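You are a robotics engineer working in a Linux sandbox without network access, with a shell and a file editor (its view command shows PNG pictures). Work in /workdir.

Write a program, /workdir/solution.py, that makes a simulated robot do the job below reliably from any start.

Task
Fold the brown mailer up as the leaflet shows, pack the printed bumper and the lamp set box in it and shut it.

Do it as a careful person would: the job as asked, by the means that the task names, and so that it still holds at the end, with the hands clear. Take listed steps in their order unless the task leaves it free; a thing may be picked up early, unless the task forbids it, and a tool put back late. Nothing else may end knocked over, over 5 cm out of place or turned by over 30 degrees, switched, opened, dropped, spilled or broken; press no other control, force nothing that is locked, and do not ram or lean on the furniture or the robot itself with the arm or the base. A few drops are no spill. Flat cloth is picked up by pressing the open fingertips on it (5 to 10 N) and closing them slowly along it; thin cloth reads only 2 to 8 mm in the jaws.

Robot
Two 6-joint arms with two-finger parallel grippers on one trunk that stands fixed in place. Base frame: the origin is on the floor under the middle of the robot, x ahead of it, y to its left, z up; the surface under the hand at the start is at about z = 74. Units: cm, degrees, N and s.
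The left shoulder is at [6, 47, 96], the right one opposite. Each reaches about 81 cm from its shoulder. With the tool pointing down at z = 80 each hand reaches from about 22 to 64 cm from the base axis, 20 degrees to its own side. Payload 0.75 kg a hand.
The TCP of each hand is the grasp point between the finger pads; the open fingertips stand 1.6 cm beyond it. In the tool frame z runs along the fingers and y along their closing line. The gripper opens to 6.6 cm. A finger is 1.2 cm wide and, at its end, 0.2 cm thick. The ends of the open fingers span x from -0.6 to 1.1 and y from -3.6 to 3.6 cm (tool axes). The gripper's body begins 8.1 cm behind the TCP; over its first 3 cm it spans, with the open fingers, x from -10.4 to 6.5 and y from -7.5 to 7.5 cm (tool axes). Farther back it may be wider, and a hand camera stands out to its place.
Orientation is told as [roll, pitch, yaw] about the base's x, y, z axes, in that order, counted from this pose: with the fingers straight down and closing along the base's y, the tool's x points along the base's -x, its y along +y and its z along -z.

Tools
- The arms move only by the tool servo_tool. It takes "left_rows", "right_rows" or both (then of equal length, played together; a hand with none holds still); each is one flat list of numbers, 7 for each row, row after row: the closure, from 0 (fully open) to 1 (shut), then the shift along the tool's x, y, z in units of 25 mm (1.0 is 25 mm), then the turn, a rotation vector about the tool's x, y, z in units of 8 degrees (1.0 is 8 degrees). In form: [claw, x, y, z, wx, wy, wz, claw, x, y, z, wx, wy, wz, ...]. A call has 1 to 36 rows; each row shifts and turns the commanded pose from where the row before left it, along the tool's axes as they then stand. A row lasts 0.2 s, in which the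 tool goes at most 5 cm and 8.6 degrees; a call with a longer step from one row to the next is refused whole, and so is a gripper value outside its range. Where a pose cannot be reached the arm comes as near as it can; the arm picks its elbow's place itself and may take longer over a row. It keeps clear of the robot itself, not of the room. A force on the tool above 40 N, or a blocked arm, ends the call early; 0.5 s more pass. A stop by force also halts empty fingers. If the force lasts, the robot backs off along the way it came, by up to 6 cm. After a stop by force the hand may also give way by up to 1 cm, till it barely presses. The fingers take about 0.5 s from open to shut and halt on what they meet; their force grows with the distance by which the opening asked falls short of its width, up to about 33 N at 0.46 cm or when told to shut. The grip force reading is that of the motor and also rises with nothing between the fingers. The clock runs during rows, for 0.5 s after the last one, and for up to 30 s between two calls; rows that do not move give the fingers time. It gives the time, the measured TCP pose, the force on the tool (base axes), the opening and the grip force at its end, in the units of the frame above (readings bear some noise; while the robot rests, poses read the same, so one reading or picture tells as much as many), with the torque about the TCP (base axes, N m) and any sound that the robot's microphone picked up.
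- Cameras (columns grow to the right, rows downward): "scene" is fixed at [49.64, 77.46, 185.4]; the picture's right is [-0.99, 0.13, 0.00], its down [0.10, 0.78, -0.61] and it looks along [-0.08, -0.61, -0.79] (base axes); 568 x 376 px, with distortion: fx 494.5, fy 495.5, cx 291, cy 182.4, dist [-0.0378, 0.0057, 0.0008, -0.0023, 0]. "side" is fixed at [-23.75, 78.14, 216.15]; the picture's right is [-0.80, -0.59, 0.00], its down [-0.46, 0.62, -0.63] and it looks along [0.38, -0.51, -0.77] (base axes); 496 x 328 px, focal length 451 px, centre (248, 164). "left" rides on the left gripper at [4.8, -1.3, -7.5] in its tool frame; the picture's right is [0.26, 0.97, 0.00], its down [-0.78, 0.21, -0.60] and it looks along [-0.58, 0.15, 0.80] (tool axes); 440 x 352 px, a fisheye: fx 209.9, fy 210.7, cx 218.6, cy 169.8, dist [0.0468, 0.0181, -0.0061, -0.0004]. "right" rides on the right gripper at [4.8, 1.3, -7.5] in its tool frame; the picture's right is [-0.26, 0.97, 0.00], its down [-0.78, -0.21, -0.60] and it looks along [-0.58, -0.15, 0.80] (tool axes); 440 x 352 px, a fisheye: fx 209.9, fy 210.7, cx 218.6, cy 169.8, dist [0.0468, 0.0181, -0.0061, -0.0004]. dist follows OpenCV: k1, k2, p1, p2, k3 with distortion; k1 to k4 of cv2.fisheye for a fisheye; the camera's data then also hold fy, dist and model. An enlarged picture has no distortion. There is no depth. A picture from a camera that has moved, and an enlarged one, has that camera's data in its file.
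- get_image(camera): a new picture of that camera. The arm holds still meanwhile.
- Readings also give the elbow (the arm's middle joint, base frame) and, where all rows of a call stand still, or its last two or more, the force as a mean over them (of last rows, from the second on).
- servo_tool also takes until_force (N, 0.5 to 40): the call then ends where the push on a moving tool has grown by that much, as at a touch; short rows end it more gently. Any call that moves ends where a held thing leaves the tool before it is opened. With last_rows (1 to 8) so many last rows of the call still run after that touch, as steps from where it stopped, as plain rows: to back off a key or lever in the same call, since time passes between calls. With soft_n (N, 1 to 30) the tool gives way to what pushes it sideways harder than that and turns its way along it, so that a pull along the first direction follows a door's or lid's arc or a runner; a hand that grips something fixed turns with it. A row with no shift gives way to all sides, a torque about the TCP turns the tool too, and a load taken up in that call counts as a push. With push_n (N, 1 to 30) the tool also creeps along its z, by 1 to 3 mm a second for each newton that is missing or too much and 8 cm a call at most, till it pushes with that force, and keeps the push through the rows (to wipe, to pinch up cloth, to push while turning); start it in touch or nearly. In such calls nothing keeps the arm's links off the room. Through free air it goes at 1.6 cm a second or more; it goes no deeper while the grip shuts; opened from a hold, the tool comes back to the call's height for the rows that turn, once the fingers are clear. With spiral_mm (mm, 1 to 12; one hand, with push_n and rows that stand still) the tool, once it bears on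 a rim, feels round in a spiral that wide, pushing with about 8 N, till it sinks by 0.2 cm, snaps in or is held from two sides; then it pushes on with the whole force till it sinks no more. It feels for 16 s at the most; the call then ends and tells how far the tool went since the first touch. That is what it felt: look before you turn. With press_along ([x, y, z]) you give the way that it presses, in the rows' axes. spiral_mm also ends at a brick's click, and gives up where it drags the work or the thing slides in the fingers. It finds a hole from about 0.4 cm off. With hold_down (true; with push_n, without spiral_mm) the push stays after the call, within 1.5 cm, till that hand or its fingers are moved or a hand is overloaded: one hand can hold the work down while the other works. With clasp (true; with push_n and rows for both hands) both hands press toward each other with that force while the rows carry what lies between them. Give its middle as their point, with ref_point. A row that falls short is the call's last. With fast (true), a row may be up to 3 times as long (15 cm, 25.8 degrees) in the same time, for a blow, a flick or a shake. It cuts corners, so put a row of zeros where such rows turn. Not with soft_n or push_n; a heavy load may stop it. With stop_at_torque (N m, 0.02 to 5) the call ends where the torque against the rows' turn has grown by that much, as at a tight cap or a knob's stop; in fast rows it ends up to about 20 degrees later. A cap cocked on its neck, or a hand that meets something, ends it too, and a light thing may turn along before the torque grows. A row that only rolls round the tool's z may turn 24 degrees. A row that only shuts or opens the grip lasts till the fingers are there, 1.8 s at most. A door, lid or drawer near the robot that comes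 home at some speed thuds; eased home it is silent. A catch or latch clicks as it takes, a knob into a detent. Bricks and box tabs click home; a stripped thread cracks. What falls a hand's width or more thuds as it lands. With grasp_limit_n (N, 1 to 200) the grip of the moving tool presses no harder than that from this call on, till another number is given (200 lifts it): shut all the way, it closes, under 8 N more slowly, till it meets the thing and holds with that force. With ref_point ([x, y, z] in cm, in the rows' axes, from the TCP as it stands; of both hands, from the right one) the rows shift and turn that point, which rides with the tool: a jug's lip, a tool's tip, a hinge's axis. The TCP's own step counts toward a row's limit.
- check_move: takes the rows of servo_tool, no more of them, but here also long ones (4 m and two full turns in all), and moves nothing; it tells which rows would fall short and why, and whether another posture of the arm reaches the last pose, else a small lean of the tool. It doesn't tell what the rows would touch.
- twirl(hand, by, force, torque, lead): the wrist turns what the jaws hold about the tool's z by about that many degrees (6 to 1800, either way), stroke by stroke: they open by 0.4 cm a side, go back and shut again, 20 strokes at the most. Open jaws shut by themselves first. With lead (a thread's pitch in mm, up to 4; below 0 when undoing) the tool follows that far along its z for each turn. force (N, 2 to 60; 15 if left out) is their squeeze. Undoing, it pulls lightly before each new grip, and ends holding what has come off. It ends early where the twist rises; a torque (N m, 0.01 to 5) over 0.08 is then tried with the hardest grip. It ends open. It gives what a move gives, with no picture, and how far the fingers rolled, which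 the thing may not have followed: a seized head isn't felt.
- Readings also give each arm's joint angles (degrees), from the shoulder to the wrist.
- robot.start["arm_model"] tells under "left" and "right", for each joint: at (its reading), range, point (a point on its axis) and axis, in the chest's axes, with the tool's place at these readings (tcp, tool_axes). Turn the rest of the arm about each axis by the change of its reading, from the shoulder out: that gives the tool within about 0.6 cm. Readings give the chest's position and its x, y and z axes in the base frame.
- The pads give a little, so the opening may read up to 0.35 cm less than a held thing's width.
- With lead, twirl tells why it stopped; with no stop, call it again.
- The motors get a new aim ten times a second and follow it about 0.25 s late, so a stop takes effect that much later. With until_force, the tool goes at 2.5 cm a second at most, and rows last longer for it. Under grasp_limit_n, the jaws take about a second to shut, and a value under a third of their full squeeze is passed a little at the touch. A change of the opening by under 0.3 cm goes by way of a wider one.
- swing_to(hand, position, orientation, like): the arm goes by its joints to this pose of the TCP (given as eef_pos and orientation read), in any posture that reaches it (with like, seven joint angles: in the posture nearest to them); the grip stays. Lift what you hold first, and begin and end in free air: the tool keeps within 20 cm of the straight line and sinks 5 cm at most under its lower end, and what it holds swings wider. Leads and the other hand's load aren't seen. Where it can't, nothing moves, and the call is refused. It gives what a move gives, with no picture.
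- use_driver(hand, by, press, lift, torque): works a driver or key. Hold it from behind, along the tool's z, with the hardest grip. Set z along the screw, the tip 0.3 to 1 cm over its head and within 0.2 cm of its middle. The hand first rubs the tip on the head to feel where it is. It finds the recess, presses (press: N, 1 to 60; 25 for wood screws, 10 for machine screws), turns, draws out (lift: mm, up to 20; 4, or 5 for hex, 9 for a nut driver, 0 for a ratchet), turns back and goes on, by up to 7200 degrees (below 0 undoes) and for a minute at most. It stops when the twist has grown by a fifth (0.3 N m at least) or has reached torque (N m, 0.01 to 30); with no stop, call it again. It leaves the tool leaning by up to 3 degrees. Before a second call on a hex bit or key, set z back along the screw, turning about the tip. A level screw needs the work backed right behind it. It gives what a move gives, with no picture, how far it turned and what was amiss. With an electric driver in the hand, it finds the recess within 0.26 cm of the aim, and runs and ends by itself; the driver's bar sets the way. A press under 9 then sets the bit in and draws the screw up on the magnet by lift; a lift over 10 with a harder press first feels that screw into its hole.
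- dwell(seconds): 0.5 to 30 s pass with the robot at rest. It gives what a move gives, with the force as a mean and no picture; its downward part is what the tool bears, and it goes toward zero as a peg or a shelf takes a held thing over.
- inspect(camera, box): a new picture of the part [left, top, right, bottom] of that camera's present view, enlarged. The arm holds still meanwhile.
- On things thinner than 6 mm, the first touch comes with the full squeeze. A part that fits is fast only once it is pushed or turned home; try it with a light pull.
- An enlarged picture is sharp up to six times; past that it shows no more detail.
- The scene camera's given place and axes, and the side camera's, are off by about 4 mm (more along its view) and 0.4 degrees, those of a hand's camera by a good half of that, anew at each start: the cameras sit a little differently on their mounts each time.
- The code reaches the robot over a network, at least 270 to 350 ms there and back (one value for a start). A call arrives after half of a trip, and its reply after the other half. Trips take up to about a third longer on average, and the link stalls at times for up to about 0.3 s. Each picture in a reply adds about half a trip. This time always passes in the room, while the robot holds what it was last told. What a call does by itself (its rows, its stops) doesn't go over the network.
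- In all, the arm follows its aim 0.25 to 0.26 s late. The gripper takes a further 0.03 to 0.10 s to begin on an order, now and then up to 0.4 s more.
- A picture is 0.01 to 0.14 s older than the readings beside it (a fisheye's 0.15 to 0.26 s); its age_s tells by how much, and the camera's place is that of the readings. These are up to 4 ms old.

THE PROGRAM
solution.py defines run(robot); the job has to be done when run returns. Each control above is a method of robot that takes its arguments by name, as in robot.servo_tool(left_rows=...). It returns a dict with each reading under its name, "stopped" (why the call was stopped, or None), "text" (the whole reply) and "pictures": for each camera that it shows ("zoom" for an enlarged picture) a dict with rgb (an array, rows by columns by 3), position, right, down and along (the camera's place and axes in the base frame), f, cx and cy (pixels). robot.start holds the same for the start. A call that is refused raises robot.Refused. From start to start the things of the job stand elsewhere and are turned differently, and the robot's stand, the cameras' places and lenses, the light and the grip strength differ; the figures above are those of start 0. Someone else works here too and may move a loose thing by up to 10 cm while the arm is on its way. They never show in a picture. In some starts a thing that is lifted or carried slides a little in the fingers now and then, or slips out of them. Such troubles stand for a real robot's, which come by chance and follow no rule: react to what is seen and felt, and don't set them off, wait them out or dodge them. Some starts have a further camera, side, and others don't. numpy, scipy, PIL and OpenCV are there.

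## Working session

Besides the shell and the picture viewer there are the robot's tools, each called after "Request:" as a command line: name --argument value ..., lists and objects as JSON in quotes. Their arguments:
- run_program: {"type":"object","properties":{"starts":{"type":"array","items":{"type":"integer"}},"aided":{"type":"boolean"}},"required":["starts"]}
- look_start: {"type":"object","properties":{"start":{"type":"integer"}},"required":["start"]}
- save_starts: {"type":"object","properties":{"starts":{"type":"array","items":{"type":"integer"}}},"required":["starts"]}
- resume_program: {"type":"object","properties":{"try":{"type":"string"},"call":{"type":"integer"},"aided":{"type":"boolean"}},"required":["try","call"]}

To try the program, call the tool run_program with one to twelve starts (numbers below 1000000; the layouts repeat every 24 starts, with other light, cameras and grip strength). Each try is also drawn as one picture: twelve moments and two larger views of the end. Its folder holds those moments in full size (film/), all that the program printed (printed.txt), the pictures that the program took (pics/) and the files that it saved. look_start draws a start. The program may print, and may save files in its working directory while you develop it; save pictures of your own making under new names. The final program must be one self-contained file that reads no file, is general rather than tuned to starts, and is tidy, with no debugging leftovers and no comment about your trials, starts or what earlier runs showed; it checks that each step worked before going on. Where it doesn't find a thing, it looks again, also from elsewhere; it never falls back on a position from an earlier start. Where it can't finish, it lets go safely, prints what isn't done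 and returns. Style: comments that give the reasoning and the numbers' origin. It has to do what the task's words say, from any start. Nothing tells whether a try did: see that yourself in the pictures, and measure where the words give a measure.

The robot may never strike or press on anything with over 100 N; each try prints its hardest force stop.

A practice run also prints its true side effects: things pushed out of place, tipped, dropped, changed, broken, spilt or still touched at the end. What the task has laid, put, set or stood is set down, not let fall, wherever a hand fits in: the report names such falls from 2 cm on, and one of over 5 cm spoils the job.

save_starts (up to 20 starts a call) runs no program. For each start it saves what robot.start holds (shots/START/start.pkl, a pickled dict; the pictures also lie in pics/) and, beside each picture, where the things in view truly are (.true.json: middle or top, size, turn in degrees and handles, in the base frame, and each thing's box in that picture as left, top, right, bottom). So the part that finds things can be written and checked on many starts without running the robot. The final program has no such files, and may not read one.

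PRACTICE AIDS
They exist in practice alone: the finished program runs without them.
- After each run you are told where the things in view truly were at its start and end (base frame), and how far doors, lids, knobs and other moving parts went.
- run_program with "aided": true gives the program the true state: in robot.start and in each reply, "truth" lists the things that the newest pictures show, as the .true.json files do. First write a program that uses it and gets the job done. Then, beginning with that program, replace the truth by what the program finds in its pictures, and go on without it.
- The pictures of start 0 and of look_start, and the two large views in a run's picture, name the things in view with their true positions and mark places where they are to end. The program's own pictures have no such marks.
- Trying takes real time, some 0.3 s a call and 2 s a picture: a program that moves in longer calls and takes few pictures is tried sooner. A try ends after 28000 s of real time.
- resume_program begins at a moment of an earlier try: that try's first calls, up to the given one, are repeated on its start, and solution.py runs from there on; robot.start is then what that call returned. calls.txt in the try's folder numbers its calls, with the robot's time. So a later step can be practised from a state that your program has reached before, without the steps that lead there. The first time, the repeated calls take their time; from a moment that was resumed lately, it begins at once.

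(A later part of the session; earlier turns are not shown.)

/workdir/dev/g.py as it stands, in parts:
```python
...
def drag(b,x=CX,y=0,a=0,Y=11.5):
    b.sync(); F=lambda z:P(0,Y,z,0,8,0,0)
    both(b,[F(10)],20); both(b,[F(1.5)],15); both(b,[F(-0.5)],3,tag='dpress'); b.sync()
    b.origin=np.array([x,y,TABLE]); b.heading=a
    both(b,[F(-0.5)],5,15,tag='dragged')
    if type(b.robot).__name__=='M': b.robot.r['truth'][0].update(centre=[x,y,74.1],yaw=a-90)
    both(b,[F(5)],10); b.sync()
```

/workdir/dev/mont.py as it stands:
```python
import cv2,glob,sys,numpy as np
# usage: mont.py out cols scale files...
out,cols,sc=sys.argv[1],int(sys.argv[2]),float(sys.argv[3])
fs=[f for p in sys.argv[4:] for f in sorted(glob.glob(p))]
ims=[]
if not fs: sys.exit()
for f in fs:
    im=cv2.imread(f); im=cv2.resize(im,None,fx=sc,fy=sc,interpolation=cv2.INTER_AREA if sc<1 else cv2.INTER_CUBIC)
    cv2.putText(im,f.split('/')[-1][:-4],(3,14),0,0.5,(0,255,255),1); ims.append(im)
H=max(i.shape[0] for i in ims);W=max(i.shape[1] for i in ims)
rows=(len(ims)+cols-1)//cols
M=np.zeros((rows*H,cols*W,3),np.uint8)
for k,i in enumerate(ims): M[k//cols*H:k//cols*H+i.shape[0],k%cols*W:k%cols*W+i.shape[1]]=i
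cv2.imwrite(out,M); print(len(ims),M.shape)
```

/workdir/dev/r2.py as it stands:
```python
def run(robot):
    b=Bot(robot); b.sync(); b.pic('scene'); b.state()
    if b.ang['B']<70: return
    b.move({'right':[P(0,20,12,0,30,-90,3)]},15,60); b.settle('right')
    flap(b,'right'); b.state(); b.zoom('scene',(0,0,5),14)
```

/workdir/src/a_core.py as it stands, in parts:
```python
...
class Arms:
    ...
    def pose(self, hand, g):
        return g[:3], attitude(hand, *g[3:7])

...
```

```bash
cd /workdir; ls -la runs/046_start6 | head -20; sed -n 1,6p runs/046_start6/calls.txt | cut -c1-300; head -c 1200 runs/046_start6/printed.txt; sed -n 44,52p runs/046_start6/calls.txt;  sed -n 44,52p runs/048_start6/calls.txt
```

```text
total 2916
drwxr-xr-x  4 agent agent    4096 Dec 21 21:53 .
drwxr-xr-x 49 agent agent    4096 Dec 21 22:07 ..
-rw-r--r--  1 agent agent    3091 Jan  1  1970 calls.txt
drwxr-xr-x  2 agent agent    4096 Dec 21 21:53 film
-rw-r--r--  1 agent agent 1472530 Jan  1  1970 film.png
-rw-r--r--  1 agent agent    8318 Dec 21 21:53 log.txt
drwxr-xr-x  2 agent agent    4096 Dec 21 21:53 pics
-rw-r--r--  1 agent agent       0 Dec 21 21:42 printed.txt
-rw-r--r--  1 agent agent   20792 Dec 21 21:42 solution.py
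-rw-r--r--  1 agent agent  298558 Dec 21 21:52 z119.png
-rw-r--r--  1 agent agent  281272 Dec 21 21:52 z129.png
-rw-r--r--  1 agent agent  288971 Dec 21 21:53 z139.png
-rw-r--r--  1 agent agent  288522 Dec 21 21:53 z141.png
-rw-r--r--  1 agent agent  286831 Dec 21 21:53 z143.png
1 2.0 s servo_tool
2 3.5 s servo_tool
3 5.2 s servo_tool
4 6.8 s servo_tool
5 8.3 s servo_tool
6 10.2 s servo_tool
44 104.5 s servo_tool
45 106.8 s servo_tool
46 108.1 s servo_tool
47 109.3 s servo_tool
48 111.0 s servo_tool
49 112.8 s servo_tool
50 114.9 s servo_tool
51 116.5 s servo_tool
52 118.4 s servo_tool
44 103.0 s servo_tool
45 105.4 s servo_tool
46 106.6 s servo_tool
47 107.8 s servo_tool
48 109.4 s servo_tool
49 111.2 s servo_tool
50 113.3 s servo_tool
51 114.9 s servo_tool
52 116.7 s servo_tool
```

```bash
cd /workdir; for d in runs/011* runs/029* runs/04[1-8]*; do a=$(stat -c %Y $d/solution.py); z=$(stat -c %Y $d/film); echo $d $(date -d @$a +%T) real $((z-a)) sim $(tail -1 $d/calls.txt); done
```

```text
runs/011_start1 18:56:45 real 34 sim 25 53.9 s dwell
runs/011_start2 18:56:45 real 34 sim 25 53.8 s dwell
runs/029_start6 19:48:08 real 80 sim 26 67.3 s inspect
runs/041_start6 21:00:01 real 116 sim 44 89.9 s inspect
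runs/042_start6 21:16:46 real 33 sim 4 6.7 s servo_tool
runs/043_start6 21:17:53 real 241 sim 73 178.4 s inspect
runs/044_start6 21:24:11 real 576 sim 123 299.6 s servo_tool
runs/045_start6 21:35:11 real 291 sim 147 339.5 s servo_tool
runs/046_start6 21:42:10 real 697 sim 143 334.3 s inspect
runs/047_start6 21:55:57 real 624 sim 153 343.6 s inspect
runs/048_start6 22:07:16 real 522 sim 119 294.1 s get_image
```

```bash
cd /workdir
cat > dev/top.py <<'E'
import pickle,sys,numpy as np,cv2,json
def proj(c,X):
    d=X-np.array(c['position']); z=d@c['along']; x=d@c['right']/z; y=d@c['down']/z
    k=c.get('dist')
    if k is not None:
        r2=x*x+y*y; g=1+k[0]*r2+k[1]*r2*r2; x,y=x*g+2*k[2]*x*y+k[3]*(r2+2*x*x),y*g+k[2]*(r2+2*y*y)+2*k[3]*x*y
    return c['cx']+c['f']*x,c['cy']+c.get('fy',c['f'])*y
T=[]
for n in range(24):
    st=pickle.load(open(f'shots/{n}/start.pkl','rb')); c=st['pictures']['scene']; s=2.6
    xs=80-np.arange(int(72*s))/s; ys=50-np.arange(int(100*s))/s
    X=np.stack([*np.meshgrid(xs,ys,indexing='ij'),np.full((len(xs),len(ys)),74.)],-1); u,v=proj(c,X)
    im=cv2.remap(c['rgb'],u.astype('f4'),v.astype('f4'),cv2.INTER_LINEAR)[:,:,::-1].copy()
    for x in(17.5,62,66): im[int((80-x)*s),::3]=(0,0,255)
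    cv2.putText(im,str(n),(2,14),0,.5,(0,255,255),1); T.append(im)
cv2.imwrite('/tmp/a.png',np.vstack([np.hstack(T[i:i+5]+[T[0]*0]*(5-len(T[i:i+5]))) for i in range(0,24,5)]))
E
python3 dev/top.py
```

```text
(no output)
```

View /tmp/a.png

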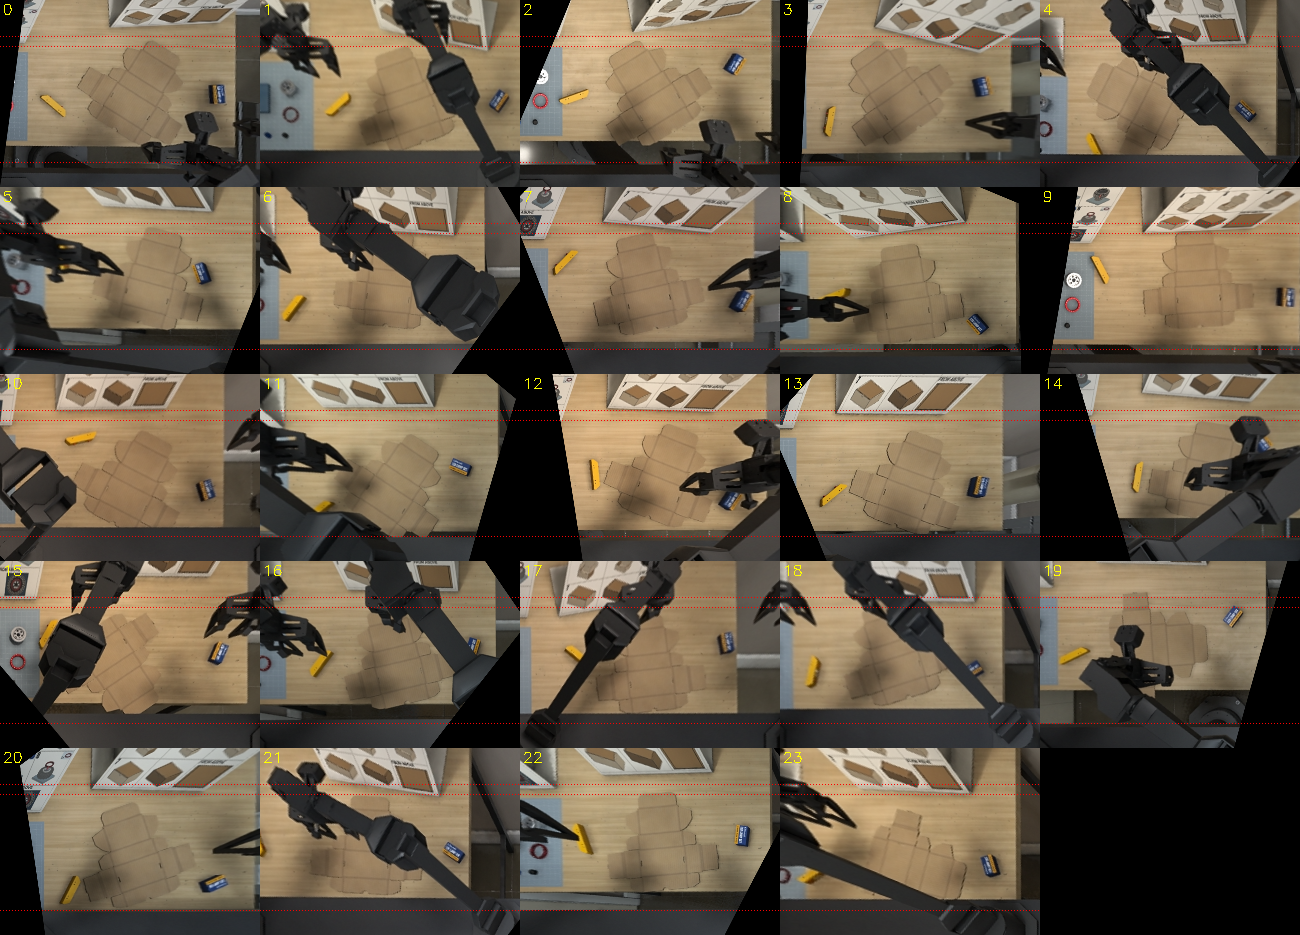

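```bash
cd /workdir && cat src/a_core.py && cat mk.sh && cat last.sh
```

```text
import numpy as np
import cv2
from scipy.spatial.transform import Rotation as Rot

SIDE = {'left': 1, 'right': -1}
OTHER = {'left': 'right', 'right': 'left'}
TABLE = 74.0
OPEN = 6.6
DOWN = np.diag([-1., 1., -1.])
TIP = np.array([0.25, 0., 1.6])
UPPER, FORE, HAND = 30.59, 30.0, 19.97
PLAY = np.array([0.22, 1.15, 0.5, 0.3, 0.35, 0.3])
SAG = np.array([0., -0.2, 0., 0., 0., 0.])


def rot(axes, angles):
    return Rot.from_euler(axes, angles, degrees=True).as_matrix()


def unit(v):
    return np.asarray(v, float) / np.linalg.norm(v)


def angle_of(R):
    return np.degrees(Rot.from_matrix(R).magnitude())


def polar(r, deg):
    return r * np.cos(np.radians(deg)), r * np.sin(np.radians(deg))


def ik(hand, tip, R):
    s = SIDE[hand]
    w = tip - R @ TIP - HAND * R[:, 2] - [6., 47. * s, 96.]
    azimuth, far = np.arctan2(w[1], w[0]), np.linalg.norm(w)
    d = min(far, UPPER + FORE - 1e-3)
    line = np.arctan2(np.hypot(w[0], w[1]), w[2])
    upper = line - np.arccos((UPPER**2 + d**2 - FORE**2) / (2 * UPPER * d))
    fore = line + np.arccos((FORE**2 + d**2 - UPPER**2) / (2 * FORE * d))
    wrist = Rot.from_matrix(Rot.from_euler('ZY', [azimuth, fore]).as_matrix().T @ R).as_euler('ZYZ', degrees=True)
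    shoulder = np.degrees(upper) - 11.31
    return np.array([-s * np.degrees(azimuth), shoulder, np.degrees(fore) - shoulder, -s * wrist[0], wrist[1], -s * wrist[2]]), far


def fk(hand, q):
    s = SIDE[hand]
    azimuth, upper, fore = np.radians([-s * q[0], q[1] + 11.31, q[1] + q[2]])
    out = UPPER * np.sin(upper) + FORE * np.sin(fore)
    wrist = np.array([6 + out * np.cos(azimuth), 47 * s + out * np.sin(azimuth), 96 + UPPER * np.cos(upper) + FORE * np.cos(fore)])
    R = Rot.from_euler('ZY', [azimuth, fore]).as_matrix() @ rot('ZYZ', [-s * q[3], q[4], -s * q[5]])
    return wrist + HAND * R[:, 2] + R @ TIP, R


def attitude(hand, heading, back, out, roll):
    s = SIDE[hand]
    return rot('ZYX', [heading, back, -s * out]) @ rot('Z', s * roll) @ DOWN


def P(x, y, z, back=0., out=0., roll=0., gap=OPEN, jaw=0):
    """Way point in the mailer's frame, written for the left hand (the right one mirrors y)."""
    return np.array([x, y, z, back, out, roll, gap, jaw], float)


class Arms:
    def __init__(self, robot):
        self.robot, self.reply = robot, robot.start
        self.origin, self.heading = np.array([35., 0., TABLE]), 0.
        self.goal, self.sent, self.slack, self.trim = {}, {}, {}, {}
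        for hand in SIDE:
            self.goal[hand] = np.r_[np.zeros(7), self.reply[hand + '_width']]
            self.trim[hand] = np.zeros(3)
            self.restart(hand)

    def call(self, name, **args):
        self.reply = getattr(self.robot, name)(**args)
        return self.reply

    def read(self, hand):
        R = rot('xyz', self.reply[hand + '_orientation']) @ DOWN
        return np.array(self.reply[hand + '_eef_pos']) + R @ TIP, R

    def restart(self, hand):
        tip, R = self.sent[hand] = self.read(hand)
        s, g = SIDE[hand], self.goal[hand]
        back, out, roll = Rot.from_matrix(rot('Z', -g[3]) @ R @ DOWN).as_euler('YXZ', degrees=True)
        self.goal[hand] = np.r_[tip, g[3], back, -s * out, (s * roll - g[6] + 180) % 360 - 180 + g[6], g[7]]
        self.slack[hand] = np.zeros(6)

    def world(self, p):
        return self.origin + rot('Z', self.heading) @ np.asarray(p, float)

    def local(self, p):
        return rot('Z', -self.heading) @ (np.asarray(p, float) - self.origin)

    def resolve(self, hand, p):
        s = SIDE[hand]
        R = attitude(hand, self.heading, *p[3:6])
        tip = self.world([p[0], s * p[1], p[2]]) - s * p[7] * p[6] / 2 * R[:, 1]
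        return np.r_[tip, self.heading, p[3:7]]

    def pose(self, hand, g):
        return g[:3], attitude(hand, *g[3:7])

    def move(self, paths, speed=12., turn=40., **options):
        legs = max(len(p) for p in paths.values())
        steps = {h: [] for h in paths}
        at = {h: self.goal[h] for h in paths}
        for i in range(legs):
            to = {h: self.resolve(h, p[min(i, len(p) - 1)]) for h, p in paths.items()}
            n = int(np.ceil(max(max(np.linalg.norm((to[h] - at[h])[:3]) / speed, np.linalg.norm((to[h] - at[h])[3:7]) / turn,
                                    abs(to[h][7] - at[h][7]) / 10, 0.2) for h in paths) / 0.2 - 1e-6))
            for h in paths:
                steps[h] += [at[h] + (to[h] - at[h]) * (j + 1) / n for j in range(n)]
            at = to
        return self.follow(steps, **options)

    def follow(self, steps, **options):
        rows = {h: [] for h in steps}
        joints = {h: ik(h, *self.pose(h, self.goal[h]))[0] for h in steps}
        for i in range(len(next(iter(steps.values())))):
            aim = {}
            for h in steps:
                tip, R = self.pose(h, steps[h][i])
                q = ik(h, tip + self.trim[h], R)[0]
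                q0 = ik(h, tip, R)[0]
                self.slack[h] = np.clip(self.slack[h] + (q0 - joints[h]) / 0.08, -1, 1)
                joints[h], aim[h] = q0, fk(h, q + self.slack[h] * PLAY + SAG)
            n = int(np.ceil(max(max(np.linalg.norm(aim[h][0] - self.sent[h][0]) / 4.6, angle_of(self.sent[h][1].T @ aim[h][1]) / 8.4, 1) for h in steps)))
            for h in steps:
                (p0, R0), (p1, R1) = self.sent[h], aim[h]
                twist = Rot.from_matrix(R0.T @ R1).as_rotvec() / n
                for j in range(1, n + 1):
                    p, R = self.sent[h]
                    pn, Rn = p0 + (p1 - p0) * j / n, R0 @ Rot.from_rotvec(twist * j).as_matrix()
                    shift = R.T @ (pn - Rn @ TIP - p + R @ TIP)
                    rows[h].append([float(np.clip(1 - steps[h][i][7] / OPEN, 0, 1)), *(shift / 2.5), *(np.degrees(twist) / 8)])
                    self.sent[h] = pn, Rn
                self.goal[h] = steps[h][i]
        for i in range(0, len(next(iter(rows.values()))), 36):
            reply = self.call('servo_tool', **{h + '_rows': [float(v) for row in rows[h][i:i + 36] for v in row] for h in rows}, **options)
            if reply['stopped'] or 'short' in reply['text']:
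                for h in SIDE:
                    self.restart(h)
                return False
        return True

    def press(self, hand, newton, rows=8):
        along = self.sent[hand][1].T @ [0., 0., -1.]
        claw = float(np.clip(1 - self.goal[hand][7] / OPEN, 0, 1))
        reply = self.call('servo_tool', **{hand + '_rows': [claw, 0, 0, 0, 0, 0, 0] * rows}, push_n=newton,
                          press_along=[float(v) for v in along], hold_down=True)
        return not reply['stopped']

    def wait(self, seconds):
        self.call('dwell', seconds=seconds)

    def settle(self, hand):
        """In free air: take the gap between reading and goal as an error in the command last sent."""
        tip, R = self.read(hand)
        goal_tip, goal_R = self.pose(hand, self.goal[hand])
        p, Rs = self.sent[hand]
        self.sent[hand] = p + tip - goal_tip, R @ goal_R.T @ Rs
cat src/a_core.py dev/devlib.py "$@" > solution.py
d=$(ls -d runs/* | tail -1); cat $d/log.txt | tail -${3:-80}; tail -5 $d/printed.txt; python3 dev/mont.py /tmp/a.png ${1:-3} ${2:-0.8} "$d/z*.png"
```

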